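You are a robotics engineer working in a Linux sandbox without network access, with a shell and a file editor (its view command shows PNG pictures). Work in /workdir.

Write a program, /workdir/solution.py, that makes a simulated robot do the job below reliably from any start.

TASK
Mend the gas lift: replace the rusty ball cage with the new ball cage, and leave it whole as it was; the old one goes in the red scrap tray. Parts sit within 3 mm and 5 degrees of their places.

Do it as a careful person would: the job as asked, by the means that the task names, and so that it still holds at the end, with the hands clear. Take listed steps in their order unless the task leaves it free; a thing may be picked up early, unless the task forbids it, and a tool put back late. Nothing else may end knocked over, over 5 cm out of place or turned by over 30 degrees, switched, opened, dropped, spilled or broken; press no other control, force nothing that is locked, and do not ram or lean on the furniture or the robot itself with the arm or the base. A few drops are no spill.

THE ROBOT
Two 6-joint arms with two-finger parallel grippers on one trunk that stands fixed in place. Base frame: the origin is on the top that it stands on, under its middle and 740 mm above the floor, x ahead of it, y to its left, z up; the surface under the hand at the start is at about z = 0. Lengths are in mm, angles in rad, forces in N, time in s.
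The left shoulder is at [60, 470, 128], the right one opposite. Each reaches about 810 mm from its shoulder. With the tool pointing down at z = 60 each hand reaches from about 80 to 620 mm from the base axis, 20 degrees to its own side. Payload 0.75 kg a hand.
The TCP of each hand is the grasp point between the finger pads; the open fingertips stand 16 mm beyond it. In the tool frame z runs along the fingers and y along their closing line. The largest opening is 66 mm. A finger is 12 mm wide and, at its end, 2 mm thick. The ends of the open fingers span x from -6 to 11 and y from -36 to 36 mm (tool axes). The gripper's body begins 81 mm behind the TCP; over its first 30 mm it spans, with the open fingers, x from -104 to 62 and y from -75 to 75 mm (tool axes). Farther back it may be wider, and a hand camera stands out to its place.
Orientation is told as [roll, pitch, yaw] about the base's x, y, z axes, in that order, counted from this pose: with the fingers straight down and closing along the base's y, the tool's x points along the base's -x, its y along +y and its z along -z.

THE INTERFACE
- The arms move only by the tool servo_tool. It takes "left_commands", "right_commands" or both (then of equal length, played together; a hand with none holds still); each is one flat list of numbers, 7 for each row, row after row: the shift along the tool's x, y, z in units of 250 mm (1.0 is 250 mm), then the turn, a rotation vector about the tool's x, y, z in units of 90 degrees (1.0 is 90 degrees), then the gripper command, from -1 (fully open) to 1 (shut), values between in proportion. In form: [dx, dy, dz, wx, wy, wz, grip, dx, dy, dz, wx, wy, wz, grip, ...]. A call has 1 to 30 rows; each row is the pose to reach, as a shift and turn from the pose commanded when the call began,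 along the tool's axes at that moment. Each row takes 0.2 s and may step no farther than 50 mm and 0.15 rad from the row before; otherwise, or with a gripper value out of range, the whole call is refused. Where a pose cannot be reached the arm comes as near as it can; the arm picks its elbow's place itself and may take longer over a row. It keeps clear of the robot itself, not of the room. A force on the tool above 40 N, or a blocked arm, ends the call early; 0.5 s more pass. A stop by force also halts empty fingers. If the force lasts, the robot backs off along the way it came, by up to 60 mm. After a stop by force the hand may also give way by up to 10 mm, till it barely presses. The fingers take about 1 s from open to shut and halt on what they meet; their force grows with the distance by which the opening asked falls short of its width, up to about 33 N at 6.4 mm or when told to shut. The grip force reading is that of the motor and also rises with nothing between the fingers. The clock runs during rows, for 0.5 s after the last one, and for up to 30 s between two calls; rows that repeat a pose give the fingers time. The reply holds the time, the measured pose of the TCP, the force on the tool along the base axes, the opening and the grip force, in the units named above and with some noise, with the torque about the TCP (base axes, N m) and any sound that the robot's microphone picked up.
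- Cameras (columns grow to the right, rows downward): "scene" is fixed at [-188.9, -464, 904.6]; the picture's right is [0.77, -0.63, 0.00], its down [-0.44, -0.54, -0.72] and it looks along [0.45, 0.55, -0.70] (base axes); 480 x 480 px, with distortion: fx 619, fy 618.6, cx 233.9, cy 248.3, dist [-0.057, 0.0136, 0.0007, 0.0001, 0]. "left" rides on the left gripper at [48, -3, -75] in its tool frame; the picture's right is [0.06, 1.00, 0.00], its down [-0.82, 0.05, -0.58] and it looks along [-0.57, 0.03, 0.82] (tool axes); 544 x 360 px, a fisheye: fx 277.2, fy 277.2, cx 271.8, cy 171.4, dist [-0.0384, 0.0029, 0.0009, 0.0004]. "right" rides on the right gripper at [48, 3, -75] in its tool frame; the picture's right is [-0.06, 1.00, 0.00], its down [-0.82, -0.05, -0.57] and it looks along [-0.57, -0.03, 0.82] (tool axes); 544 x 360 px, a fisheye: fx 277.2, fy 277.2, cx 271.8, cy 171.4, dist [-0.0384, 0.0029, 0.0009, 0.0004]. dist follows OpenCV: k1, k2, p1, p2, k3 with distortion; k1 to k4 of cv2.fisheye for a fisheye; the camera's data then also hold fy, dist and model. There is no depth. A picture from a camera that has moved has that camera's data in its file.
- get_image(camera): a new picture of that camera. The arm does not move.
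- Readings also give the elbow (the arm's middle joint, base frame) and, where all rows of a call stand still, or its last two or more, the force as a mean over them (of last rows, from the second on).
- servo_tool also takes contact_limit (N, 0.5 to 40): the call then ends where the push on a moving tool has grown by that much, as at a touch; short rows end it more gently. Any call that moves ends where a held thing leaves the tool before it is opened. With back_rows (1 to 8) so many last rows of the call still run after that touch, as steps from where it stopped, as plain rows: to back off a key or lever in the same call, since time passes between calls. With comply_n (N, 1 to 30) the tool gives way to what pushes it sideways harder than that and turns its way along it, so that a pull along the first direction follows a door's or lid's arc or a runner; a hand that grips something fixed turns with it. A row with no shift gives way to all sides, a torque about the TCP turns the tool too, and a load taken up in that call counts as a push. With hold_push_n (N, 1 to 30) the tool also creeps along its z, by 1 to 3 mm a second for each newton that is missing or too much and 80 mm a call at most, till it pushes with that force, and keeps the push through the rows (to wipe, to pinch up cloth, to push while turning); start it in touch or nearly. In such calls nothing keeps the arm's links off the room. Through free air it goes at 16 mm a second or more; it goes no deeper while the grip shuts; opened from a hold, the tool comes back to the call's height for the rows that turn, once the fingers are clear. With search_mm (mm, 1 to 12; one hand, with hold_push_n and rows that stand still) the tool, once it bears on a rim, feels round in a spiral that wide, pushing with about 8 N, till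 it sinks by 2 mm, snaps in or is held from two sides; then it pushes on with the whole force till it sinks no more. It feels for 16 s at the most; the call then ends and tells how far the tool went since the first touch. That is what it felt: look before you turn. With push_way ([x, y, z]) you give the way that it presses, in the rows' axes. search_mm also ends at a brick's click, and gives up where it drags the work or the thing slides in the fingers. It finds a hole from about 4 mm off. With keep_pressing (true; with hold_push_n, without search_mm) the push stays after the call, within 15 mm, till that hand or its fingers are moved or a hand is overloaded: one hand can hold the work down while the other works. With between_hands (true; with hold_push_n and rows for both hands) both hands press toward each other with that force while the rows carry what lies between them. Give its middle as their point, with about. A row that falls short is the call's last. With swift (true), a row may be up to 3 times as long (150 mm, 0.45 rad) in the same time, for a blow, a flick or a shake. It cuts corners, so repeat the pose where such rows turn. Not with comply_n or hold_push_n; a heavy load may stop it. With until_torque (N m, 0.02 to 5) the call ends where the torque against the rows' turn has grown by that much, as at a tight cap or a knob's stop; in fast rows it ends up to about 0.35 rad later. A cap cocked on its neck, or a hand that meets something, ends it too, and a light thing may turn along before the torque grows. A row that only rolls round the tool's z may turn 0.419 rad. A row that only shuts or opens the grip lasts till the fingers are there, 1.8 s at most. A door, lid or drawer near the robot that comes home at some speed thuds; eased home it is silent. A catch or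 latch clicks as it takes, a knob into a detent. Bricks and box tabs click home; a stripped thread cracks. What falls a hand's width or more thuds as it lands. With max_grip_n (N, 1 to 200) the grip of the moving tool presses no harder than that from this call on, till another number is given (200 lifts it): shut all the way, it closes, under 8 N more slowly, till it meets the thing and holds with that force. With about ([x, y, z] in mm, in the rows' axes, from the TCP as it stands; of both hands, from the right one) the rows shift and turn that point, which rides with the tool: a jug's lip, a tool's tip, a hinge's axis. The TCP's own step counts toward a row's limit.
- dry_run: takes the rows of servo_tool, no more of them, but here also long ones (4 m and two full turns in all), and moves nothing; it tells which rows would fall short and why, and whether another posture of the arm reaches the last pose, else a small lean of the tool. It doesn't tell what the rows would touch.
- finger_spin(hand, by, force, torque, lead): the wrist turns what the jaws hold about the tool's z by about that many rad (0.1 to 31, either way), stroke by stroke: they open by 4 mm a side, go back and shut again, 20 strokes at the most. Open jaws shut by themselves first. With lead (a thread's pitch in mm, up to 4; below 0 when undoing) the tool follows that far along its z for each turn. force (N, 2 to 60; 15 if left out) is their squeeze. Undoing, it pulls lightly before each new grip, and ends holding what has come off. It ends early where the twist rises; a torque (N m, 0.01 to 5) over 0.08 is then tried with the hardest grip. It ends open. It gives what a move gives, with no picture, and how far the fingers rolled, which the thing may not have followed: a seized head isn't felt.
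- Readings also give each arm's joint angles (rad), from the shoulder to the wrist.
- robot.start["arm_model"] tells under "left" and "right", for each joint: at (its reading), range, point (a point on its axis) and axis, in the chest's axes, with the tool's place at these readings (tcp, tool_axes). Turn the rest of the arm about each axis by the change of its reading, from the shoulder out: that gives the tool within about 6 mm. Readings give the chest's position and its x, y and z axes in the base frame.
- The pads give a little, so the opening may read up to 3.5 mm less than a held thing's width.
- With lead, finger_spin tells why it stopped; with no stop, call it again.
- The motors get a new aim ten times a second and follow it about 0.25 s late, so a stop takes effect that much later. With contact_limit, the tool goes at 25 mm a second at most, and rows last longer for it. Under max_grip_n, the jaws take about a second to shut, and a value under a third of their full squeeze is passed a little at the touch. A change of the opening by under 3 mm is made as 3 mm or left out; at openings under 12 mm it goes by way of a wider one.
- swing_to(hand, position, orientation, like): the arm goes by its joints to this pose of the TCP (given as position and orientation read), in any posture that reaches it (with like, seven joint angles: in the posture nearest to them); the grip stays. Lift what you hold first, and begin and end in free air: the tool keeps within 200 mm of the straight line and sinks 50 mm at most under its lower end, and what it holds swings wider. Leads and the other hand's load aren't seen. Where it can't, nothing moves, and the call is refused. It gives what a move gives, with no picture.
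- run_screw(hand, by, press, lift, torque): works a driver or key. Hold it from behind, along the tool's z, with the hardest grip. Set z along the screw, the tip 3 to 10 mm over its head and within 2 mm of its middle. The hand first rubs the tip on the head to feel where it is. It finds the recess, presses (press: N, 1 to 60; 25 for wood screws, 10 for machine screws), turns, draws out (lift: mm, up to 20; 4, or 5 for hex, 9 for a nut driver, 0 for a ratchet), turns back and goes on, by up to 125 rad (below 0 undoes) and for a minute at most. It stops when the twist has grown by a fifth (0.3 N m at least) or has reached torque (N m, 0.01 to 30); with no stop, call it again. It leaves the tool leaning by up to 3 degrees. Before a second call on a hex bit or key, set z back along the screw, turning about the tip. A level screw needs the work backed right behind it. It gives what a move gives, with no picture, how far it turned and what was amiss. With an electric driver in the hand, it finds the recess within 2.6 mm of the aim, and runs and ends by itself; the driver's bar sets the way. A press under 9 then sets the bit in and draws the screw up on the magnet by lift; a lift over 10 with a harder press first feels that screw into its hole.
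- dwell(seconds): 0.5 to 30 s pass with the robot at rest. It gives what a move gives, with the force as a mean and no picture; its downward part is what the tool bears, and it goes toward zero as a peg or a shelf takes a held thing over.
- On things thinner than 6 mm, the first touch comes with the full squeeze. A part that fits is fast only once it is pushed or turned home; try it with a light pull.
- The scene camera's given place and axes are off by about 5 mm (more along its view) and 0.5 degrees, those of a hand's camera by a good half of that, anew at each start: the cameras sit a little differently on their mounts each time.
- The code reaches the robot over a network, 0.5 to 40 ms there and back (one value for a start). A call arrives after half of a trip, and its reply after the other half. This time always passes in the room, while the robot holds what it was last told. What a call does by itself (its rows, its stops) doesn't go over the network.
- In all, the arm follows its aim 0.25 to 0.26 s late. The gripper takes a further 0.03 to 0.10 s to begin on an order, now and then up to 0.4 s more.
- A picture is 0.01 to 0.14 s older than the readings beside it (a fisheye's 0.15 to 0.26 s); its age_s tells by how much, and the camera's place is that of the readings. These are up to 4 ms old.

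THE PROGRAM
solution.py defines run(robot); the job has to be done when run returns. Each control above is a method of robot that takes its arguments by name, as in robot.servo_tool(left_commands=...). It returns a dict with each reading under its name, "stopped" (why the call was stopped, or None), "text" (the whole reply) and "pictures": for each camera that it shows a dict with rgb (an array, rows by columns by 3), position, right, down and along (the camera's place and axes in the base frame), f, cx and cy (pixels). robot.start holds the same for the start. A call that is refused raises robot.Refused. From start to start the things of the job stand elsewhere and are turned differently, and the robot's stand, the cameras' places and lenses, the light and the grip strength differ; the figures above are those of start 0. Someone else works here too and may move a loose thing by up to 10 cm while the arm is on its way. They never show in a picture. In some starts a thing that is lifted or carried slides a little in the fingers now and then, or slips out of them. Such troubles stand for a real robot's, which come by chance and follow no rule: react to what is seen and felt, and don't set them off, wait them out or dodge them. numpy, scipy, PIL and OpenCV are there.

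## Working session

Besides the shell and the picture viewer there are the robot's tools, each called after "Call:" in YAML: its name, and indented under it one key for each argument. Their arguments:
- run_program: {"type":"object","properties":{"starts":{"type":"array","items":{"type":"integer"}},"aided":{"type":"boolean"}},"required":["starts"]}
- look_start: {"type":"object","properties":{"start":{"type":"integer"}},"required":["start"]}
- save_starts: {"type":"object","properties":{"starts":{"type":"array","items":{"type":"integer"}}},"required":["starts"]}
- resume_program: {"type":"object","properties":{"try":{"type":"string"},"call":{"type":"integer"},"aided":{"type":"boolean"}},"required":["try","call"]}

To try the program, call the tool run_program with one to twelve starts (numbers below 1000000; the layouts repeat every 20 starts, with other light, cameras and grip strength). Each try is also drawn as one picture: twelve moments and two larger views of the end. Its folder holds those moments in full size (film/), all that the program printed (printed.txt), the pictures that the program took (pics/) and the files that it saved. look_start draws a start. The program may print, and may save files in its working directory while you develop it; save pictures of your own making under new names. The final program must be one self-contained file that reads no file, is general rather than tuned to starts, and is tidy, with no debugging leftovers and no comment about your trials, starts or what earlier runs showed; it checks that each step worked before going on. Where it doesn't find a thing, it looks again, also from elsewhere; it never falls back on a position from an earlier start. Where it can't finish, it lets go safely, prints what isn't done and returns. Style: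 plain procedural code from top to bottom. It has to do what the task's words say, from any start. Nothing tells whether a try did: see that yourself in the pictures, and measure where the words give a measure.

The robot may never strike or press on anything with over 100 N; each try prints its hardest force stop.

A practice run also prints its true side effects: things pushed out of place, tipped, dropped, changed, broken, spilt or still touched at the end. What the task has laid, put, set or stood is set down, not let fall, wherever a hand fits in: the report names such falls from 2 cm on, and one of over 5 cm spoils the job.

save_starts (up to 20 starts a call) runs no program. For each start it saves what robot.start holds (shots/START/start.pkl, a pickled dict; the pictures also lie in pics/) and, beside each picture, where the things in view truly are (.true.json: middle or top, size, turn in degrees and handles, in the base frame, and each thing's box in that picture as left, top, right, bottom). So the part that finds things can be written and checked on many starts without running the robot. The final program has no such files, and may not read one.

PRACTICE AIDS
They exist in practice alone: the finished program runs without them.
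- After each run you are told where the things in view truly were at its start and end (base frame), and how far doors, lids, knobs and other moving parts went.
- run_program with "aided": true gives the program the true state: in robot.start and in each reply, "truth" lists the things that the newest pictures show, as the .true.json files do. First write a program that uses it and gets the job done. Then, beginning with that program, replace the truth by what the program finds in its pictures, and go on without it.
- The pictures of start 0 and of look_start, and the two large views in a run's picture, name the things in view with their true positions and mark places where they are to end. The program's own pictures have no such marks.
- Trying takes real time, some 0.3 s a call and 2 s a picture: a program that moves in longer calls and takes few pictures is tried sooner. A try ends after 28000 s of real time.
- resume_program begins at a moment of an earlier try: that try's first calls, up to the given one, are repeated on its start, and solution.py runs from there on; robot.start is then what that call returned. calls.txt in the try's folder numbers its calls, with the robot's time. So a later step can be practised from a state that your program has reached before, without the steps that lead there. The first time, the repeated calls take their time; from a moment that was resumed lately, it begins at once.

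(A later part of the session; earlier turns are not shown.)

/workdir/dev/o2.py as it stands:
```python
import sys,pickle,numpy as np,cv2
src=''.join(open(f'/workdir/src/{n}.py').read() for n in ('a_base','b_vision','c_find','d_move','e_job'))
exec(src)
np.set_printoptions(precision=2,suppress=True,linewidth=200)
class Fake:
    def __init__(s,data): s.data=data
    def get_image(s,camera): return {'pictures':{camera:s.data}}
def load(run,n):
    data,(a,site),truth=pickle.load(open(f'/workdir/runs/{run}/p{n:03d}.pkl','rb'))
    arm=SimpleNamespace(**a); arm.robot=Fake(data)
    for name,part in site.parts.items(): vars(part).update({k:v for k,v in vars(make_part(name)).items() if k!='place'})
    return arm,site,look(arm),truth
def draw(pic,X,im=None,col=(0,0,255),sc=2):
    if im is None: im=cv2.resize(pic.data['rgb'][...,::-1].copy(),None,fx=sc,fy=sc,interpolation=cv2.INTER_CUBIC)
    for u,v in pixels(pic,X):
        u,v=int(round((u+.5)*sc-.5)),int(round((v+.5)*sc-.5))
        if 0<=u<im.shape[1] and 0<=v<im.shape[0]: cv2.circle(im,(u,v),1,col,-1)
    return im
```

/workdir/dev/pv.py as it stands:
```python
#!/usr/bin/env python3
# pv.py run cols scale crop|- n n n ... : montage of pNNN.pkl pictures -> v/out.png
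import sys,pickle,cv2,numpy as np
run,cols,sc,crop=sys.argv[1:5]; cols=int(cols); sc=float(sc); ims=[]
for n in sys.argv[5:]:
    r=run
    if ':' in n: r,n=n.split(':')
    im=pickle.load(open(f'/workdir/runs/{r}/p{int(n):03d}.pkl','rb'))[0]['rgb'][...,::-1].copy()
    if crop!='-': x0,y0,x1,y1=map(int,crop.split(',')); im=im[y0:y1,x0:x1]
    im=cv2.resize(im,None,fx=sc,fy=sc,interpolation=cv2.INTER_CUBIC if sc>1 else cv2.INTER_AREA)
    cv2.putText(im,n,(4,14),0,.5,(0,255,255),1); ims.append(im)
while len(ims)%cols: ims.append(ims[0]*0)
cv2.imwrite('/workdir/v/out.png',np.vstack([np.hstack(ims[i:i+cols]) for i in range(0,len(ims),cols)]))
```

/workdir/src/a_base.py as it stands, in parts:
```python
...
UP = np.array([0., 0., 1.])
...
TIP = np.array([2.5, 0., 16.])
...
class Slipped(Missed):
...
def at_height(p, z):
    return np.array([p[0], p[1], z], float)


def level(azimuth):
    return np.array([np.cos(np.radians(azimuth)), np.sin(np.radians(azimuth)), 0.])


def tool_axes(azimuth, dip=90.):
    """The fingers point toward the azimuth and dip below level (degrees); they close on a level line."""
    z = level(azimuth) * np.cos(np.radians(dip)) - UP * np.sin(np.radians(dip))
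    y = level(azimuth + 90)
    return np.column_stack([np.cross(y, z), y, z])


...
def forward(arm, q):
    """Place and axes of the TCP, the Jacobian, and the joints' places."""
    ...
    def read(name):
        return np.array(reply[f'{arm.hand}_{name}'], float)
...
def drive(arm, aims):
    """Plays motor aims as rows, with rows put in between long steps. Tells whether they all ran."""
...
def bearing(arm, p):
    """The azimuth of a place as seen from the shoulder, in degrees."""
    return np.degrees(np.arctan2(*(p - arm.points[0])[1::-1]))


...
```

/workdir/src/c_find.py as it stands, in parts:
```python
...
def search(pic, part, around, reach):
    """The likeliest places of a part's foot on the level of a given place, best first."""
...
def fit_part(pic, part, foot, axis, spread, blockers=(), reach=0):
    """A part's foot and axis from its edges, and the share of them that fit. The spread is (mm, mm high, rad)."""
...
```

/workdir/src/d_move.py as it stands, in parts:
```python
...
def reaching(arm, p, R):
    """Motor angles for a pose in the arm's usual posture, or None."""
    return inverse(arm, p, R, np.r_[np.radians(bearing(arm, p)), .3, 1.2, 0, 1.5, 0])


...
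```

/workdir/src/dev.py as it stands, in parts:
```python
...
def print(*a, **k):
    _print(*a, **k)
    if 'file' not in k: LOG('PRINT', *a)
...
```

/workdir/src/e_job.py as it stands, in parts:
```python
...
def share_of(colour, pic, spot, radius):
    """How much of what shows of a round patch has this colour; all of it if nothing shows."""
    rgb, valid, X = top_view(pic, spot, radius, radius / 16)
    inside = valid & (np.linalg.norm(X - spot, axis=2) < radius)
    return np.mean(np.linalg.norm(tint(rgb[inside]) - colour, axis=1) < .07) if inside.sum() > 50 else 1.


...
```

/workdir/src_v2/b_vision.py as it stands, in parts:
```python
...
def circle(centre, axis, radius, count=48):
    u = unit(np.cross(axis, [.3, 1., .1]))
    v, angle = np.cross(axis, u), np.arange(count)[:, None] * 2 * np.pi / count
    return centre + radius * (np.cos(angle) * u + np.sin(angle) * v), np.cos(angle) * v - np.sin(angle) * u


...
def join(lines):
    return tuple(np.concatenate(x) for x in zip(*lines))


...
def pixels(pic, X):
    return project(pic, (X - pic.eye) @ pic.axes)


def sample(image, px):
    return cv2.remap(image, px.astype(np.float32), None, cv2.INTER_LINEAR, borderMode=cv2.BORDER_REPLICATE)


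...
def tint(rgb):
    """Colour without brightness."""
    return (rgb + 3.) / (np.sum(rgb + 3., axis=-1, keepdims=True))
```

```bash
cd /workdir && cat > dev/dl.py <<'E'
import sys,numpy as np
np.set_printoptions(precision=1,suppress=True,linewidth=220,floatmode='fixed',sign=' ')
rows=[eval(l) for l in open(f'/workdir/runs/{sys.argv[1]}/drive.txt')]
a,b=(int(x) for x in sys.argv[2:4]) if len(sys.argv)>2 else (0,99999)
prev=None
for c,n,m,q,cen,F,T,p,g,t in rows:
    m,q,cen=np.array(m),np.array(q),np.array(cen)
    if a<=c<=b and prev is not None:
        f=lambda v:' '.join(f'{x:5.1f}' for x in v)
        print(f'{c:3d} n{n:2d} dm[{f((m-prev[0])[[1,2,4]]*1000)}] dq[{f((q-prev[1])[[1,2,4]]*1000)}] m-q[{f((m-q)[[1,2,4]]*1000)}] cen[{f(cen[[1,2,4]]*1000)}] F[{f(F)}] z {p[2]-16:6.1f} g{g:.1f}')
    prev=m,q
E
python3 dev/dl.py 027_start2
```

```text
  3 n16 dm[754.6 -1146.8 374.8] dq[771.0 -1154.4 382.7] m-q[-13.2  13.5 -13.7] cen[-14.1  -0.7  -0.5] F[ -3.9  -6.4  -5.4] z  306.2 g-1.0
  5 n 2 dm[  0.0   0.0   0.0] dq[  0.7  -1.1   0.5] m-q[-13.8  14.6 -14.2] cen[-13.7   7.8  -7.6] F[ -2.1  -3.8  -2.7] z  305.0 g-1.0
  6 n 6 dm[  8.1  98.7 -83.2] dq[  8.7 114.2 -94.8] m-q[-14.5  -0.9  -2.6] cen[-14.6   7.6  -7.6] F[  5.2   8.9   6.4] z  269.7 g-1.0
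  8 n 2 dm[  0.0   0.0   0.0] dq[ -0.0   2.9  -0.3] m-q[-14.4  -3.8  -2.3] cen[-14.5   1.4  -3.8] F[  1.3   1.7   0.8] z  272.5 g0.6
  9 n 1 dm[  0.0   7.7  -8.1] dq[ -0.4   1.4  -1.7] m-q[-14.0   2.5  -8.8] cen[-14.5   1.4  -3.8] F[  1.8   2.7   3.8] z  272.3 g0.6
 10 n 1 dm[  0.0   7.8  -7.7] dq[  0.1   3.0  -6.8] m-q[-14.2   7.4  -9.7] cen[-14.6   1.4  -3.8] F[  2.9   7.1   5.5] z  271.4 g0.6
 11 n 1 dm[  0.0   7.5  -3.9] dq[  0.6   9.6  -7.2] m-q[-14.8   5.2  -6.4] cen[-14.7   1.4  -3.8] F[  3.7   7.8   6.5] z  268.4 g0.6
 12 n 1 dm[  0.0   8.1  -2.5] dq[ -0.7   3.4  -2.3] m-q[-14.0  10.0  -6.7] cen[-14.7   1.4  -3.8] F[  4.3   6.6   5.9] z  267.8 g0.6
 13 n 1 dm[  0.0  -8.6   2.9] dq[ -0.3  -6.7   5.7] m-q[-13.8   8.1  -9.5] cen[-14.6   1.4  -3.8] F[ -5.6 -10.5  -8.5] z  269.8 g0.6
 14 n 2 dm[  0.0   0.0   0.0] dq[  0.8  -2.0   1.3] m-q[-14.6  10.1 -10.8] cen[-14.6   1.4  -3.8] F[ -4.3  -8.1  -6.8] z  270.0 g-1.0
 15 n 3 dm[  0.0   0.0   0.0] dq[  0.0  -0.3  -0.2] m-q[-14.6  10.4 -10.6] cen[-14.6   1.4  -3.8] F[ -4.4  -7.3  -5.6] z  270.1 g-1.0
 16 n 3 dm[  0.0   0.0   0.0] dq[  0.3  -1.2   0.6] m-q[-14.9  11.6 -11.2] cen[-14.6   1.4  -3.8] F[ -3.7  -7.2  -4.3] z  270.3 g-1.0
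 17 n 3 dm[  0.0   0.0   0.0] dq[ -0.1  -0.9  -0.6] m-q[-14.8  12.6 -10.6] cen[-14.7   1.4  -3.8] F[ -2.6  -7.0  -4.0] z  270.6 g-1.0
 18 n 2 dm[  0.0   0.0   0.0] dq[  0.4  -0.3   0.6] m-q[-15.2  12.9 -11.2] cen[-14.7   1.4  -3.8] F[  0.0  -1.5  -0.6] z  270.5 g0.6
 19 n 1 dm[  0.0  12.7  -7.3] dq[ -0.7  16.0 -10.3] m-q[-14.5   9.6  -8.2] cen[-14.7   1.4  -3.8] F[  0.5   1.4   3.0] z  266.3 g0.6
 20 n 1 dm[  0.0   7.1  -3.8] dq[  0.3  -0.1   0.1] m-q[-14.8  16.8 -12.2] cen[-14.7   1.4  -3.8] F[  2.9   5.6   5.6] z  266.2 g0.6
 21 n 1 dm[  0.0   7.1  -3.8] dq[  0.7   8.8  -6.5] m-q[-15.5  15.1  -9.5] cen[-14.7   1.4  -3.8] F[  0.7   2.8   3.0] z  263.4 g0.6
 22 n 1 dm[  0.0   7.1  -3.9] dq[ -0.9   6.1  -4.4] m-q[-14.6  16.1  -9.0] cen[-14.7   1.4  -3.8] F[  6.6  10.3  15.7] z  262.1 g0.6
 23 n 1 dm[  0.0   7.1  -4.0] dq[ -3.9   6.2  -5.5] m-q[-10.7  17.1  -7.5] cen[-14.7   1.4  -3.8] F[  5.8  10.4  16.7] z  262.1 g0.6
 24 n 1 dm[  0.0   7.1  -4.0] dq[ -1.1   1.7  -1.7] m-q[ -9.6  22.5  -9.7] cen[-14.7   1.4  -3.8] F[  6.3  10.4  17.7] z  262.1 g0.6
 25 n 1 dm[  0.0   7.1  -4.0] dq[ -3.0   5.1  -4.6] m-q[ -6.6  24.4  -9.2] cen[-14.7   1.3  -3.8] F[  6.8  10.7  20.7] z  262.0 g0.6
 26 n 1 dm[  0.0   7.1  -4.0] dq[ -4.0   6.3  -5.7] m-q[ -2.6  25.2  -7.4] cen[-14.7   1.3  -3.8] F[  6.7  11.2  19.7] z  262.0 g0.6
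 27 n 1 dm[  0.0   7.0  -4.0] dq[ -2.6   4.0  -3.8] m-q[ -0.0  28.2  -7.6] cen[-14.7   1.3  -3.8] F[  5.5   8.3  19.1] z  262.0 g0.6
 28 n 1 dm[  0.0   7.0  -4.0] dq[ -5.3   8.4  -7.3] m-q[  5.3  26.8  -4.3] cen[-14.7   1.3  -3.8] F[  6.9  11.7  23.2] z  262.0 g0.6
 29 n 3 dm[  0.0   0.0   0.0] dq[ -1.0   2.1  -0.2] m-q[  6.2  24.7  -4.1] cen[-14.7   1.3  -3.8] F[  7.0  11.7  22.7] z  261.9 g0.6
 30 n 3 dm[  0.0   0.0   0.0] dq[ -0.6   1.0  -0.9] m-q[  6.9  23.7  -3.2] cen[-14.7   1.3  -3.8] F[  5.6   9.7  22.2] z  261.9 g0.6
 31 n 3 dm[  0.0   0.0   0.0] dq[ -0.2   0.3   0.3] m-q[  7.1  23.4  -3.5] cen[-14.6   1.3  -3.8] F[  5.6   9.5  22.2] z  261.9 g0.6
 32 n 1 dm[  0.0 -22.1  -0.3] dq[  0.0  -0.3  -0.2] m-q[  7.1   1.6  -3.6] cen[-14.6   1.3  -3.8] F[ -2.9  -5.3   4.5] z  262.0 g0.6
 33 n 3 dm[  0.0   0.0   0.0] dq[  0.2  -0.3  -0.3] m-q[  6.9   1.9  -3.2] cen[-14.7   1.3  -3.8] F[ -2.5  -4.6   3.6] z  261.9 g0.6
 34 n 3 dm[  0.0   0.0   0.0] dq[  0.6  -1.0   0.5] m-q[  6.2   3.0  -3.8] cen[-14.7   1.3  -3.8] F[ -4.2  -8.1   0.3] z  262.0 g0.6
 35 n 3 dm[  0.0   0.0   0.0] dq[  0.1  -0.1  -0.1] m-q[  6.2   3.1  -3.6] cen[-14.7   1.3  -3.8] F[ -3.7  -6.6   1.2] z  262.0 g0.6
 36 n 1 dm[  0.0 -12.6   7.6] dq[ 11.5 -18.8  15.5] m-q[ -5.3   9.2 -11.5] cen[-14.7   1.3  -3.8] F[ -3.7  -5.9   0.9] z  262.1 g0.6
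 37 n 1 dm[  0.0  -7.1   4.0] dq[  0.7  -1.5  -0.8] m-q[ -6.0   3.6  -6.8] cen[-14.7   1.3  -3.8] F[ -7.0 -12.3  -7.1] z  262.2 g0.6
 38 n 1 dm[  0.0  -7.1   4.0] dq[  3.5  -6.0   2.3] m-q[ -9.5   2.6  -5.1] cen[-14.8   1.3  -3.8] F[ -5.2  -9.8  -5.7] z  262.3 g0.6
 39 n 1 dm[  0.0  -7.1   4.0] dq[  0.3  -8.9   5.4] m-q[ -9.8   4.4  -6.5] cen[-14.8   1.3  -3.8] F[ -6.8 -11.3  -8.2] z  264.7 g0.6
 40 n 1 dm[  0.0  -7.1   3.9] dq[  0.7 -14.9   7.0] m-q[-10.5  12.3  -9.6] cen[-14.8   1.3  -3.8] F[ -8.1 -12.1  -9.0] z  268.6 g0.6
 41 n 1 dm[  0.0  -7.1   3.8] dq[  0.2  -3.4   4.4] m-q[-10.7   8.6 -10.3] cen[-14.8   1.3  -3.8] F[ -6.6 -12.1  -8.2] z  269.5 g0.6
 42 n 1 dm[  0.0  -7.1   3.7] dq[  0.4  -1.1   0.7] m-q[-11.1   2.6  -7.2] cen[-14.8   1.3  -3.8] F[ -3.7  -8.2  -6.4] z  269.6 g0.6
 43 n 1 dm[  0.0  -7.1   3.7] dq[  0.2  -2.8   1.1] m-q[-11.3  -1.7  -4.7] cen[-14.8   1.3  -3.8] F[ -5.4  -8.2  -7.4] z  270.3 g0.6
```

```bash
cd /workdir && cat > dev/dl2.py <<'E'
import sys
exec(open('/workdir/dev/o2.py').read())
arm,site,pic,truth=load('026_start2',3)
rows=[eval(l) for l in open(f'/workdir/runs/{sys.argv[1]}/drive.txt')]
a,b=(int(x) for x in sys.argv[2:4]) if len(sys.argv)>2 else (0,99999)
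prev=None
for c,n,m,q,cen,F,T,p,g,t in rows:
    m,q,cen=np.array(m),np.array(q),np.array(cen)
    J=forward(arm,q)[2]*np.array([1e-3]*3+[1]*3)[:,None]
    tau=-J.T@np.r_[F,T]
    if a<=c<=b and prev is not None:
        f=lambda v,k=1:' '.join(f'{x:5.{k}f}' for x in v)
        print(f'{c:3d} dm[{f((m-prev[0])[[1,2,4]]*1000)}] dq[{f((q-prev[1])[[1,2,4]]*1000)}] m-q[{f((m-q)[[1,2,4]]*1000)}] tau[{f(tau[[1,2,4]],2)}] z {p[2]-16:6.1f} g{g:.1f}')
    prev=m,q
E
python3 dev/dl2.py 027_start2
```

```text
  3 dm[754.6 -1146.8 374.8] dq[771.0 -1154.4 382.7] m-q[-13.2  13.5 -13.7] tau[-0.76 -1.77 -1.36] z  306.2 g-1.0
  5 dm[  0.0   0.0   0.0] dq[  0.7  -1.1   0.5] m-q[-13.8  14.6 -14.2] tau[-0.39 -1.04 -0.93] z  305.0 g-1.0
  6 dm[  8.1  98.7 -83.2] dq[  8.7 114.2 -94.8] m-q[-14.5  -0.9  -2.6] tau[ 0.97  2.49  1.77] z  269.7 g-1.0
  8 dm[  0.0   0.0   0.0] dq[ -0.0   2.9  -0.3] m-q[-14.4  -3.8  -2.3] tau[ 0.04  0.45  0.44] z  272.5 g0.6
  9 dm[  0.0   7.7  -8.1] dq[ -0.4   1.4  -1.7] m-q[-14.0   2.5  -8.8] tau[ 0.95  1.13  0.39] z  272.3 g0.6
 10 dm[  0.0   7.8  -7.7] dq[  0.1   3.0  -6.8] m-q[-14.2   7.4  -9.7] tau[ 1.00  1.99  1.22] z  271.4 g0.6
 11 dm[  0.0   7.5  -3.9] dq[  0.6   9.6  -7.2] m-q[-14.8   5.2  -6.4] tau[ 1.32  2.40  1.42] z  268.4 g0.6
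 12 dm[  0.0   8.1  -2.5] dq[ -0.7   3.4  -2.3] m-q[-14.0  10.0  -6.7] tau[ 1.18  2.18  1.29] z  267.8 g0.6
 13 dm[  0.0  -8.6   2.9] dq[ -0.3  -6.7   5.7] m-q[-13.8   8.1  -9.5] tau[-1.69 -3.27 -2.07] z  269.8 g0.6
 14 dm[  0.0   0.0   0.0] dq[  0.8  -2.0   1.3] m-q[-14.6  10.1 -10.8] tau[-1.41 -2.58 -1.59] z  270.0 g-1.0
 15 dm[  0.0   0.0   0.0] dq[  0.0  -0.3  -0.2] m-q[-14.6  10.4 -10.6] tau[-0.97 -2.18 -1.47] z  270.1 g-1.0
 16 dm[  0.0   0.0   0.0] dq[  0.3  -1.2   0.6] m-q[-14.9  11.6 -11.2] tau[-0.47 -1.79 -1.40] z  270.3 g-1.0
 17 dm[  0.0   0.0   0.0] dq[ -0.1  -0.9  -0.6] m-q[-14.8  12.6 -10.6] tau[-0.47 -1.65 -1.28] z  270.6 g-1.0
 18 dm[  0.0   0.0   0.0] dq[  0.4  -0.3   0.6] m-q[-15.2  12.9 -11.2] tau[-0.14 -0.37 -0.33] z  270.5 g0.6
 19 dm[  0.0  12.7  -7.3] dq[ -0.7  16.0 -10.3] m-q[-14.5   9.6  -8.2] tau[ 1.09  0.95  0.24] z  266.3 g0.6
 20 dm[  0.0   7.1  -3.8] dq[  0.3  -0.1   0.1] m-q[-14.8  16.8 -12.2] tau[ 1.30  1.94  0.97] z  266.2 g0.6
 21 dm[  0.0   7.1  -3.8] dq[  0.7   8.8  -6.5] m-q[-15.5  15.1  -9.5] tau[ 0.90  1.09  0.49] z  263.4 g0.6
 22 dm[  0.0   7.1  -3.9] dq[ -0.9   6.1  -4.4] m-q[-14.6  16.1  -9.0] tau[ 4.95  5.38  2.05] z  262.1 g0.6
 23 dm[  0.0   7.1  -4.0] dq[ -3.9   6.2  -5.5] m-q[-10.7  17.1  -7.5] tau[ 5.48  5.68  2.02] z  262.1 g0.6
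 24 dm[  0.0   7.1  -4.0] dq[ -1.1   1.7  -1.7] m-q[ -9.6  22.5  -9.7] tau[ 5.92  6.03  2.10] z  262.1 g0.6
 25 dm[  0.0   7.1  -4.0] dq[ -3.0   5.1  -4.6] m-q[ -6.6  24.4  -9.2] tau[ 7.19  6.95  2.20] z  262.0 g0.6
 26 dm[  0.0   7.1  -4.0] dq[ -4.0   6.3  -5.7] m-q[ -2.6  25.2  -7.4] tau[ 6.70  6.75  2.31] z  262.0 g0.6
 27 dm[  0.0   7.0  -4.0] dq[ -2.6   4.0  -3.8] m-q[ -0.0  28.2  -7.6] tau[ 7.09  6.46  1.90] z  262.0 g0.6
 28 dm[  0.0   7.0  -4.0] dq[ -5.3   8.4  -7.3] m-q[  5.3  26.8  -4.3] tau[ 8.20  7.86  2.45] z  262.0 g0.6
 29 dm[  0.0   0.0   0.0] dq[ -1.0   2.1  -0.2] m-q[  6.2  24.7  -4.1] tau[ 7.98  7.74  2.47] z  261.9 g0.6
 30 dm[  0.0   0.0   0.0] dq[ -0.6   1.0  -0.9] m-q[  6.9  23.7  -3.2] tau[ 8.08  7.30  1.95] z  261.9 g0.6
 31 dm[  0.0   0.0   0.0] dq[ -0.2   0.3   0.3] m-q[  7.1  23.4  -3.5] tau[ 8.15  7.33  1.96] z  261.9 g0.6
 32 dm[  0.0 -22.1  -0.3] dq[  0.0  -0.3  -0.2] m-q[  7.1   1.6  -3.6] tau[ 2.84  0.54 -1.29] z  262.0 g0.6
 33 dm[  0.0   0.0   0.0] dq[  0.2  -0.3  -0.3] m-q[  6.9   1.9  -3.2] tau[ 2.40  0.46 -1.04] z  261.9 g0.6
 34 dm[  0.0   0.0   0.0] dq[  0.6  -1.0   0.5] m-q[  6.2   3.0  -3.8] tau[ 1.56 -0.83 -1.74] z  262.0 g0.6
 35 dm[  0.0   0.0   0.0] dq[  0.1  -0.1  -0.1] m-q[  6.2   3.1  -3.6] tau[ 1.73 -0.41 -1.44] z  262.0 g0.6
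 36 dm[  0.0 -12.6   7.6] dq[ 11.5 -18.8  15.5] m-q[ -5.3   9.2 -11.5] tau[ 1.30 -0.63 -1.52] z  262.1 g0.6
 37 dm[  0.0  -7.1   4.0] dq[  0.7  -1.5  -0.8] m-q[ -6.0   3.6  -6.8] tau[-0.93 -3.35 -2.62] z  262.2 g0.6
 38 dm[  0.0  -7.1   4.0] dq[  3.5  -6.0   2.3] m-q[ -9.5   2.6  -5.1] tau[-0.87 -2.73 -2.14] z  262.3 g0.6
 39 dm[  0.0  -7.1   4.0] dq[  0.3  -8.9   5.4] m-q[ -9.8   4.4  -6.5] tau[-1.46 -3.43 -2.36] z  264.7 g0.6
 40 dm[  0.0  -7.1   3.9] dq[  0.7 -14.9   7.0] m-q[-10.5  12.3  -9.6] tau[-1.53 -3.71 -2.60] z  268.6 g0.6
 41 dm[  0.0  -7.1   3.8] dq[  0.2  -3.4   4.4] m-q[-10.7   8.6 -10.3] tau[-1.25 -3.37 -2.43] z  269.5 g0.6
 42 dm[  0.0  -7.1   3.7] dq[  0.4  -1.1   0.7] m-q[-11.1   2.6  -7.2] tau[-1.30 -2.49 -1.58] z  269.6 g0.6
 43 dm[  0.0  -7.1   3.7] dq[  0.2  -2.8   1.1] m-q[-11.3  -1.7  -4.7] tau[-1.64 -2.88 -1.78] z  270.3 g0.6
```

```bash
cd /workdir && cat > /tmp/t.py <<'E'
exec(open('/workdir/dev/o2.py').read())
arm,site,pic,truth=load('026_start2',3)
rows=[eval(l) for l in open(f'/workdir/runs/027_start2/drive.txt')]
for c,n,m,q,cen,F,T,p,g,t in rows:
    q=np.array(q); out=level(np.degrees(q[0])); side=np.cross(UP,out)
    print(c, np.array([F@out,F@side,F[2]]), np.array([T@out,T@side,T[2]]), round(p[2]-16,1))
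J=forward(arm,q)[2]*np.array([1e-3]*3+[1]*3)[:,None]
B=np.array([out,side,UP])
print(B@np.linalg.pinv(J[:3].T))
print(B@np.linalg.inv(J.T)[:3])
print(B@np.linalg.inv(J.T)[3:])
print(B@np.linalg.pinv(J[:3,:3].T))
print(np.degrees(arm.limits))
E
python3 /tmp/t.py
```

```text
1 [ 2.22 -0.6   4.  ] [-0.01  0.2  -0.04] 241.3
3 [-7.49 -0.05 -5.4 ] [ 0.03 -0.14  0.02] 306.2
5 [-4.34 -0.21 -2.7 ] [0.04 0.06 0.04] 305.0
6 [10.31  0.17  6.4 ] [-0.08  0.25 -0.06] 269.7
8 [ 2.13 -0.23  0.8 ] [ 0.06 -0.02  0.04] 272.5
9 [ 3.24 -0.16  3.8 ] [0.02 0.23 0.04] 272.3
10 [7.58 1.18 5.5 ] [-0.06  0.27 -0.02] 271.4
11 [8.59 0.88 6.5 ] [-0.04  0.27 -0.04] 268.4
12 [ 7.87 -0.28  5.9 ] [-0.    0.26  0.07] 267.8
13 [-11.89  -0.58  -8.5 ] [ 0.04 -0.27  0.03] 269.8
14 [-9.16 -0.46 -6.8 ] [ 0.04 -0.21  0.03] 270.0
15 [-8.52  0.03 -5.6 ] [ 0.02 -0.21  0.06] 270.1
16 [-8.08 -0.51 -4.3 ] [ 0.05 -0.19 -0.01] 270.3
17 [-7.34 -1.35 -4.  ] [ 0.02 -0.17  0.04] 270.6
18 [-1.29 -0.77 -0.6 ] [0.05 0.08 0.06] 270.5
19 [1.46 0.29 3.  ] [-0.03  0.04  0.03] 266.3
20 [6.3  0.38 5.6 ] [-0.04  0.26  0.01] 266.2
21 [2.76 0.83 3.  ] [-0.07  0.04 -0.01] 263.4
22 [12.23 -0.39 15.7 ] [ 0.    0.29 -0.07] 262.1
23 [11.9   0.35 16.7 ] [ 0.02  0.26 -0.04] 262.1
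24 [12.16 -0.08 17.7 ] [0.11 0.23 0.05] 262.1
25 [12.67 -0.36 20.7 ] [ 0.03  0.23 -0.02] 262.0
26 [13.05 -0.01 19.7 ] [0.04 0.21 0.  ] 262.0
27 [ 9.95 -0.47 19.1 ] [0.05 0.01 0.01] 262.0
28 [13.58  0.07 23.2 ] [ 0.09  0.2  -0.01] 262.0
29 [13.63 -0.01 22.7 ] [ 0.09  0.18 -0.03] 261.9
30 [11.2   0.16 22.2 ] [0.06 0.22 0.  ] 261.9
31 [11.03  0.06 22.2 ] [0.07 0.17 0.  ] 261.9
32 [-6.04 -0.23  4.5 ] [0.02 0.07 0.  ] 262.0
33 [-5.23 -0.21  3.6 ] [ 0.02 -0.01 -0.01] 261.9
34 [-9.11 -0.54  0.3 ] [ 0.02 -0.08 -0.02] 262.0
35 [-7.56 -0.21  1.2 ] [ 0.05 -0.08 -0.02] 262.0
36 [-6.96  0.16  0.9 ] [ 0.    0.13 -0.01] 262.1
37 [-14.15  -0.29  -7.1 ] [-0.07 -0.17 -0.02] 262.2
38 [-11.08  -0.55  -5.7 ] [ 0.07 -0.05  0.06] 262.3
39 [-13.19   0.07  -8.2 ] [ 0.05 -0.25  0.04] 264.7
40 [-14.54   0.78  -9.  ] [ 0.02 -0.28  0.07] 268.6
41 [-13.77  -0.5   -8.2 ] [ 0.06 -0.3   0.03] 269.5
42 [-8.94 -1.   -6.4 ] [ 0.05 -0.19  0.03] 269.6
43 [-9.81  0.46 -7.4 ] [-0.03 -0.16  0.01] 270.3
[[-0.01  1.29 -2.1   0.01 -2.96  0.  ]
 [ 1.89  0.01 -0.01  0.79 -0.02 -0.  ]
 [-0.   -1.4  -1.32  0.01 -0.45  0.  ]]
[[ 0.    5.16 -8.25  0.02  3.1   0.05]
 [ 2.21 -0.    0.    0.03 -0.03  2.22]
 [ 0.    1.85 -6.5   0.02  4.65  0.07]]
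[[-0.44 -0.    0.02  1.06 -0.01 -0.08]
 [ 0.    1.03 -1.63  0.01  1.61  0.02]
 [ 0.    0.01 -0.02 -0.01  0.02 -1.  ]]
[[ 0.    3.18 -5.11]
 [ 2.22  0.02 -0.03]
 [-0.   -1.12 -1.77]]
[[-175.  175.]
 [-104.   70.]
 [   2.  178.]
 [-175.  175.]
 [-105.  126.]
 [-175.  175.]]
```

```bash
cd /workdir && cat > /tmp/t.py <<'E'
exec(open('/workdir/dev/o2.py').read())
for run,ns in (('026_start5',(14,15,16,25,27)),):
  for n in ns:
    arm,site,pic,truth=load(run,n)
    part=site.parts['column']
    g=search(pic,part,at_height([477,-397],0),60)
    if not g: print('none'); continue
    foot,axis,share=fit_part(pic,part,g[0],UP,(6,1.5,.02)); axis=UP
    face, bench = (sample(pic.rgb, pixels(pic, circle(*ring)[0])[None])[0] for ring in ((foot + part.height * axis, axis, .7 * part.radius), (at_height(foot, 0), UP, 45)))
    print(n,share,foot,np.median(tint(face),axis=0),face.mean(0),share_of(site.table,pic,foot,70),[(o.name,o.place) for o in site.parts.values() if o.place is not None])
E
python3 /tmp/t.py; python3 dev/pv.py 026_start5 2 1 - 14 15 25 27
```

```text
14 0.7225433526011561 [ 479.01 -395.84   -2.68] [0.3  0.33 0.37] [27.51 30.66 35.29] 0.9892037786774629 [('cap', array([ 310.97, -469.89,    0.  ])), ('clip', array([ 298.78, -392.3 ,    0.  ])), ('brass washer', array([ 273.53, -336.45,    0.  ])), ('column', array([ 477.09, -396.14,    0.  ])), ('fibre washer', array([ 477.09, -396.14,    0.  ]))]
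15 0.9190751445086706 [ 477.95 -396.43   -1.91] [0.3  0.33 0.37] [34.18 38.5  43.51] 1.0 [('cap', array([ 310.97, -469.89,    0.  ])), ('clip', array([ 298.78, -392.3 ,    0.  ])), ('brass washer', array([ 273.53, -336.45,    0.  ])), ('column', array([ 477.09, -396.14,    0.  ])), ('fibre washer', array([ 477.09, -396.14,    0.  ]))]
16 0.8490566037735849 [ 476.98 -397.43   -1.04] [0.3  0.33 0.37] [30.96 34.76 39.25] 1.0 [('cap', array([ 310.97, -469.89,    0.  ])), ('clip', array([ 298.78, -392.3 ,    0.  ])), ('brass washer', array([ 273.53, -336.45,    0.  ])), ('column', array([ 477.09, -396.14,    0.  ])), ('fibre washer', array([ 477.09, -396.14,    0.  ]))]
25 0.8977272727272727 [ 477.39 -397.36   -2.22] [0.3  0.33 0.37] [31.64 35.2  40.45] 0.9949558638083228 [('cap', array([ 310.97, -469.89,    0.  ])), ('clip', array([ 298.78, -392.3 ,    0.  ])), ('brass washer', array([ 273.53, -336.45,    0.  ])), ('column', array([254.93, 595.08,   0.  ])), ('fibre washer', array([ 477.09, -396.14,    0.  ]))]
27 0.8930817610062893 [ 482.18 -396.86   -2.74] [0.3  0.33 0.37] [39.03 43.74 49.94] 1.0 [('cap', array([ 310.97, -469.89,    0.  ])), ('clip', array([ 298.78, -392.3 ,    0.  ])), ('brass washer', array([ 273.53, -336.45,    0.  ])), ('column', array([254.93, 595.08,   0.  ])), ('fibre washer', array([ 477.09, -396.14,    0.  ]))]
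```

View /workdir/v/out.png

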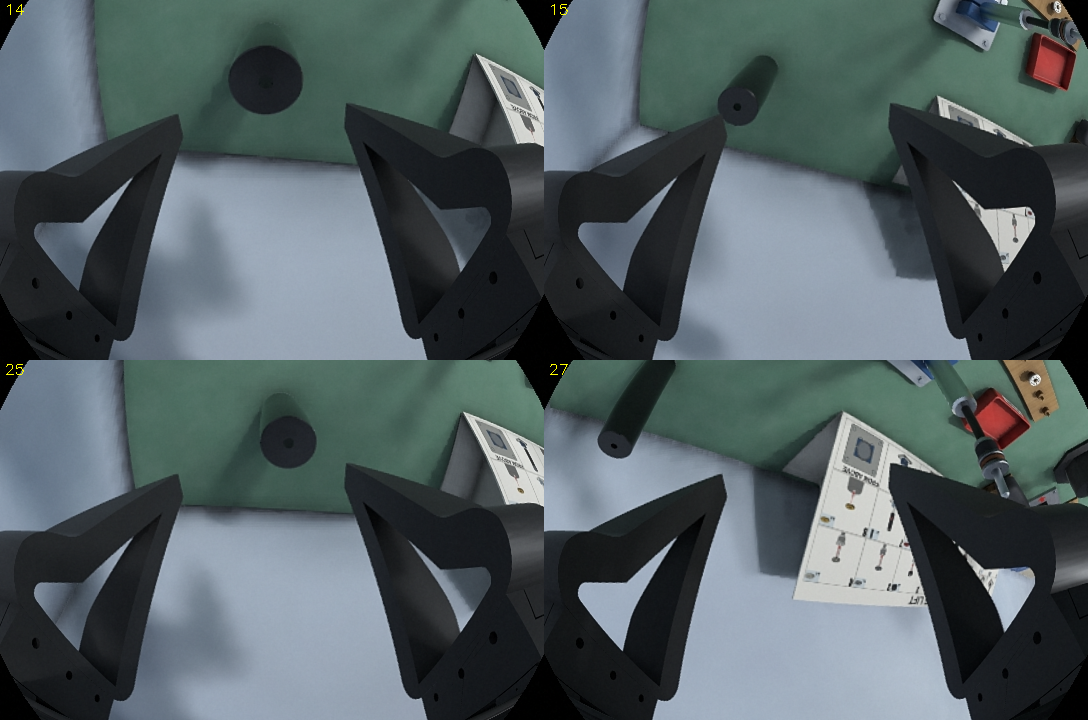

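```bash
cd /workdir && cat > /tmp/t.py <<'E'
exec(open('/workdir/dev/o2.py').read())
import re,glob
arm,site,pic,truth=load('026_start2',3); arm.offset=np.zeros(6)
num=lambda s:np.array([float(x) for x in s.split()])
np.set_printoptions(precision=1)
for f in sorted(glob.glob('/workdir/runs/02[36]_start*/log.txt')):
    cur=[];name=''
    for l in open(f):
        if '=====' in l: name=l.split('=====')[1].split('real')[0].strip()
        m=re.search(r'nudge \[(.*?)\] -> \[(.*?)\] F \[(.*?)\]',l)
        if m: cur.append([num(x) for x in m.groups()])
        if 'descended' in l and cur:
            p=cur[-1][1]; col='column' in name
            az=bearing(arm,p); R=tool_axes(az,60 if col else 90)
            q=reaching(arm,p+(105*UP if col and p[2]<50 else 0)-R@TIP,R)
            if q is None: cur=[]; continue
            J=forward(arm,q)[2]*np.array([1e-3]*3+[1]*3)[:,None]
            W=np.linalg.inv(J.T)[:3,2]; out=level(az); k=W[2]/(W@out); P=np.linalg.pinv(J[:3].T)[:,2]; k2=P[2]/(P@out)
            print(f[14:24],name[:12],'T' if 'True' in l else '-',f'z{p[2]:.0f} k {k:.2f} {k2:.2f}',' '.join(f'({c[1][2]-p[2]:.1f} {c[2]@out:.0f},{c[2][2]:.0f})' for c in cur[-7:]))
            cur=[]
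E
python3 /tmp/t.py | cut -c1-190 | head -90
```

```text
023_start1 cap park - z237 k 0.75 0.56 (5.3 6,2) (1.9 10,5) (1.8 7,5) (1.8 5,2) (1.7 5,3) (1.5 7,4) (0.0 9,6)
023_start1 cap park T z-1 k 0.34 -0.04 (11.5 4,2) (10.1 3,3) (5.9 3,1) (4.0 5,0) (2.4 4,1) (0.8 5,9) (0.0 6,8)
023_start1 clip park - z240 k 0.75 0.56 (3.2 6,4) (2.4 4,4) (0.0 7,6)
023_start1 clip park T z-0 k 0.34 -0.04 (9.8 5,1) (6.8 7,1) (5.6 6,0) (3.0 5,0) (2.0 4,2) (0.3 6,8) (0.0 8,8)
023_start1 brass washer T z233 k 0.74 0.55 (1.4 4,0) (0.8 8,5) (0.0 10,12)
023_start1 brass washer T z-0 k 0.35 -0.04 (12.7 4,2) (10.5 4,3) (7.8 5,1) (4.4 5,-0) (2.4 5,0) (0.5 5,2) (0.0 1,14)
023_start1 column park - z176 k 0.73 0.32 (8.2 5,1) (7.0 4,4) (5.8 5,3) (2.4 4,3) (0.0 3,0)
023_start1 column park T z1 k 0.52 0.10 (7.0 6,-1) (5.6 5,-2) (2.7 5,-1) (0.1 6,0) (-0.3 8,2) (0.0 7,2) (0.0 5,2)
023_start1 fibre washer - z227 k 0.73 0.53 (3.1 7,4) (2.4 6,4) (2.3 4,3) (0.0 7,6)
023_start1 fibre washer - z227 k 0.73 0.53 (4.0 2,1) (2.0 7,5) (0.0 8,4)
023_start1 fibre washer - z226 k 0.72 0.53 (2.3 9,6) (1.8 3,1) (1.8 4,1) (1.6 7,3) (1.5 7,4) (1.4 7,4) (0.0 9,5)
023_start1 fibre washer - z228 k 0.73 0.53 (4.6 7,4) (2.4 8,5) (2.2 5,3) (0.0 8,5)
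023_start1 fibre washer - z228 k 0.73 0.53 (4.9 8,5) (0.9 8,4) (0.0 5,1)
023_start1 fibre washer - z227 k 0.73 0.53 (3.2 4,2) (0.0 8,5)
023_start2 cap park - z237 k 0.72 0.54 (3.6 5,3) (1.8 6,4) (1.5 6,5) (1.4 7,5) (0.0 6,5)
023_start2 cap park T z0 k 0.35 -0.04 (9.3 4,1) (8.5 4,2) (6.8 5,2) (3.7 5,2) (1.8 5,4) (0.3 7,6) (0.0 4,13)
023_start2 clip park - z239 k 0.73 0.55 (3.0 -0,-0) (0.0 7,4)
023_start2 clip park T z0 k 0.35 -0.03 (11.0 4,2) (9.0 4,2) (5.7 6,0) (4.8 4,1) (1.8 4,1) (0.3 4,5) (0.0 2,14)
023_start2 brass washer T z236 k 0.72 0.54 (0.1 13,12) (0.0 15,13) (0.0 16,14)
023_start2 brass washer T z236 k 0.72 0.54 (0.4 6,5) (0.2 13,11) (0.0 17,16)
023_start2 brass washer T z2 k 0.36 -0.02 (10.6 3,3) (8.1 2,3) (6.2 3,4) (3.8 3,2) (0.9 4,2) (0.0 2,13)
023_start2 column park - z180 k 0.70 0.31 (9.1 3,4) (5.3 5,3) (2.4 5,3) (0.9 4,3) (0.7 4,3) (0.0 4,4)
023_start2 column park T z4 k 0.54 0.11 (3.8 5,-2) (0.4 7,-1) (-0.1 6,2) (-0.2 6,3) (-0.1 9,4) (0.0 8,5)
023_start2 fibre washer - z228 k 0.70 0.52 (0.0 11,5)
023_start2 fibre washer T z0 k 0.35 -0.04 (10.0 4,2) (8.7 3,2) (6.8 3,4) (4.7 2,4) (1.7 3,3) (0.1 2,11) (0.0 -1,21)
023_start2 race park T z2 k 0.35 -0.03 (9.5 3,2) (7.0 5,1) (5.7 4,1) (3.1 4,3) (1.6 2,2) (0.0 3,14) (0.0 -0,22)
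023_start2 rusty cage s - z218 k 0.68 0.49 (0.7 2,-0) (0.0 10,5)
023_start5 cap park - z236 k 0.80 0.59 (7.3 6,3) (5.8 5,5) (1.9 5,4) (1.5 0,1) (1.4 -1,1) (1.3 5,4) (0.0 6,4)
023_start5 cap park T z-0 k 0.34 -0.04 (10.3 4,2) (7.4 5,2) (6.4 4,2) (4.4 3,3) (3.1 2,4) (1.4 4,8) (0.0 9,12)
023_start5 clip park - z239 k 0.81 0.60 (4.0 6,5) (2.2 6,5) (1.6 6,5) (1.4 5,5) (0.0 6,6)
023_start5 clip park T z-0 k 0.35 -0.04 (9.2 6,1) (7.3 6,0) (6.2 5,2) (3.5 5,-0) (2.4 4,2) (0.4 4,2) (0.0 4,10)
023_start5 brass washer T z233 k 0.79 0.58 (4.0 5,4) (0.2 7,4) (0.0 8,12)
023_start5 brass washer T z233 k 0.79 0.58 (7.6 7,5) (5.3 7,6) (1.8 7,6) (0.0 6,6) (0.0 8,12)
023_start5 brass washer T z233 k 0.79 0.58 (4.5 5,2) (1.0 9,5) (0.0 10,11)
023_start5 brass washer T z232 k 0.79 0.58 (8.2 7,3) (4.3 8,5) (2.8 8,5) (0.4 9,5) (0.0 9,11)
023_start5 brass washer T z232 k 0.79 0.58 (7.1 8,5) (5.8 2,1) (2.8 8,5) (0.4 8,5) (0.0 9,12)
023_start5 brass washer T z1 k 0.35 -0.03 (10.2 6,1) (7.7 7,0) (6.0 6,1) (4.1 5,1) (1.8 5,0) (0.2 6,4) (0.0 3,10)
023_start5 column park - z179 k 0.81 0.36 (5.7 5,2) (3.0 5,3) (1.9 5,4) (0.0 5,3)
023_start5 column park T z2 k 0.53 0.10 (7.1 4,-1) (4.4 5,-1) (3.6 5,-1) (0.5 6,1) (0.2 9,4) (0.1 8,6) (0.0 10,6)
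023_start5 fibre washer - z227 k 0.78 0.57 (5.8 4,3) (5.2 5,5) (3.1 5,4) (1.5 5,5) (0.0 6,5)
023_start5 fibre washer - z226 k 0.78 0.57 (5.7 9,5) (3.3 8,4) (0.0 8,5)
023_start5 fibre washer - z227 k 0.78 0.57 (8.5 9,5) (6.0 8,5) (4.4 2,1) (3.2 7,5) (1.7 8,5) (1.2 8,5) (0.0 8,5)
023_start5 fibre washer - z227 k 0.78 0.57 (7.1 3,1) (6.6 5,5) (4.3 6,5) (0.8 7,6) (0.5 5,4) (0.0 5,4)
023_start5 fibre washer - z226 k 0.78 0.57 (2.2 4,3) (2.1 1,1) (2.0 2,5) (1.8 3,4) (1.8 4,4) (1.4 4,4) (0.0 5,5)
023_start9 cap park - z237 k 0.78 0.58 (0.0 10,4)
023_start9 cap park T z0 k 0.35 -0.04 (11.2 4,3) (8.3 5,1) (6.3 6,1) (5.0 3,2) (2.8 5,1) (1.0 7,5) (0.0 7,10)
023_start9 clip park - z239 k 0.78 0.58 (2.6 9,5) (0.0 8,5)
023_start9 clip park T z0 k 0.35 -0.04 (10.6 5,2) (7.9 5,1) (5.8 6,0) (3.6 6,1) (1.5 6,0) (0.0 5,9) (0.0 2,15)
023_start9 brass washer T z234 k 0.77 0.57 (4.8 5,6) (3.2 6,5) (0.1 6,6) (0.0 8,15)
023_start9 brass washer T z232 k 0.77 0.56 (1.7 6,1) (1.1 5,2) (0.0 11,10)
023_start9 brass washer T z233 k 0.77 0.57 (7.5 7,5) (4.4 8,6) (1.6 8,6) (0.0 11,11) (0.0 11,14) (0.0 9,15) (0.0 1,8)
023_start9 brass washer T z233 k 0.77 0.57 (5.5 8,6) (1.7 3,2) (0.3 7,4) (0.1 8,6) (0.0 9,13)
023_start9 brass washer T z233 k 0.77 0.57 (3.5 11,6) (3.0 7,3) (1.2 10,6) (0.0 11,11) (0.0 8,13)
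023_start9 brass washer T z233 k 0.77 0.57 (6.0 9,6) (4.9 6,4) (1.1 8,4) (0.2 6,4) (0.0 10,11)
026_start2 cap park T z264 k 0.78 0.62 (3.5 7,4) (2.5 10,6) (-0.1 10,7) (0.0 -8,-5) (0.0 7,6)
026_start2 cap park - z244 k 0.74 0.56 (0.0 3,0)
026_start2 cap park T z1 k 0.35 -0.03 (10.7 4,2) (8.5 4,2) (7.0 1,4) (5.5 2,3) (2.5 1,1) (0.5 4,7) (0.0 3,8)
026_start5 cap park T z262 k 0.86 0.66 (8.4 6,4) (6.3 7,6) (4.2 7,6) (1.5 7,6) (0.2 3,2) (0.0 10,14)
026_start5 cap park - z239 k 0.81 0.60 (7.8 6,4) (4.8 8,5) (4.1 4,3) (2.9 6,5) (0.0 8,5)
026_start5 cap park T z1 k 0.35 -0.03 (9.8 6,0) (7.9 6,1) (5.4 7,-1) (3.7 7,0) (1.2 5,3) (0.0 4,9)
026_start5 clip park T z248 k 0.83 0.63 (13.0 4,5) (9.2 6,6) (6.1 5,5) (4.4 6,6) (2.1 -5,-1) (0.4 3,5) (0.0 9,15)
026_start5 clip park - z240 k 0.81 0.60 (7.1 4,4) (4.7 5,4) (3.7 4,5) (0.0 5,5)
026_start5 clip park T z2 k 0.35 -0.03 (9.7 5,1) (7.5 4,1) (4.7 5,1) (2.8 6,1) (1.4 4,2) (0.0 5,10)
026_start5 brass washer T z237 k 0.80 0.59 (6.0 8,5) (5.0 8,6) (4.8 6,4) (0.6 8,4) (0.0 8,11)
026_start5 brass washer T z233 k 0.79 0.58 (4.3 5,5) (1.7 4,3) (0.1 7,8) (0.0 8,14)
026_start5 brass washer T z0 k 0.35 -0.04 (11.1 5,1) (8.0 5,0) (5.9 4,0) (4.4 5,-0) (1.4 4,2) (-0.1 4,6) (0.0 2,17)
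026_start5 column park T z233 k 0.98 0.54 (9.9 3,3) (8.1 5,6) (5.2 4,4) (4.0 5,4) (1.7 5,4) (0.0 10,14) (0.0 11,15)
026_start5 column park - z179 k 0.81 0.36 (7.3 5,4) (4.3 7,4) (2.4 7,4) (1.8 5,4) (1.9 5,3) (1.3 4,4) (0.0 6,4)
026_start5 column park T z2 k 0.52 0.10 (5.9 5,-1) (5.2 4,-2) (3.6 4,-1) (1.0 5,0) (0.4 6,1) (0.0 8,3) (0.0 8,7)
026_start5 fibre washer T z226 k 0.77 0.56 (8.7 4,2) (7.2 6,4) (5.3 7,6) (2.1 8,6) (0.6 2,2) (0.5 5,5) (0.0 7,10)
026_start9 cap park T z262 k 0.84 0.64 (4.5 10,7) (1.4 10,7) (0.2 10,6) (0.0 12,13)
026_start9 cap park - z239 k 0.78 0.58 (8.1 6,4) (5.9 9,5) (2.8 8,6) (1.8 5,2) (1.7 2,1) (1.6 7,6) (0.0 8,6)
026_start9 cap park T z0 k 0.34 -0.04 (10.8 6,1) (9.5 5,2) (6.3 4,0) (5.0 5,2) (2.3 6,4) (1.0 8,9) (0.0 6,13)
026_start9 clip park T z248 k 0.80 0.60 (8.9 5,5) (8.6 2,4) (4.0 -2,1) (3.6 3,5) (1.5 3,6) (0.0 1,8) (0.0 8,19)
026_start9 clip park - z239 k 0.78 0.58 (7.7 3,5) (4.7 3,4) (1.6 3,5) (0.7 -1,2) (0.0 -1,1)
026_start9 clip park T z-1 k 0.34 -0.04 (10.8 5,2) (9.2 6,0) (7.6 5,1) (5.6 4,2) (3.1 5,1) (1.2 5,1) (0.0 2,14)
026_start9 brass washer T z237 k 0.77 0.57 (8.3 7,5) (6.3 8,5) (2.2 9,6) (0.1 9,9) (0.1 7,10) (0.0 10,13) (0.0 9,16)
026_start9 brass washer T z233 k 0.77 0.56 (0.9 5,6) (0.0 6,10) (0.0 10,15)
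026_start9 brass washer T z1 k 0.35 -0.03 (10.8 5,1) (9.3 5,2) (7.4 5,2) (5.0 5,1) (4.1 3,3) (1.1 4,2) (0.0 3,7)
026_start9 column park T z233 k 0.94 0.51 (8.9 7,5) (6.7 8,6) (6.1 -1,-0) (3.0 7,5) (0.7 6,5) (0.0 9,13)
026_start9 column park - z178 k 0.77 0.34 (8.9 6,4) (8.6 5,3) (5.9 5,3) (3.6 6,4) (0.0 7,4)
026_start9 column park T z2 k 0.52 0.10 (9.1 4,-0) (6.3 5,-1) (2.9 6,-1) (1.0 5,-1) (0.2 5,2) (0.0 6,3) (0.0 9,6)
026_start9 fibre washer T z225 k 0.75 0.54 (8.7 6,4) (7.0 7,5) (5.6 7,6) (0.7 5,3) (0.0 11,12)
```

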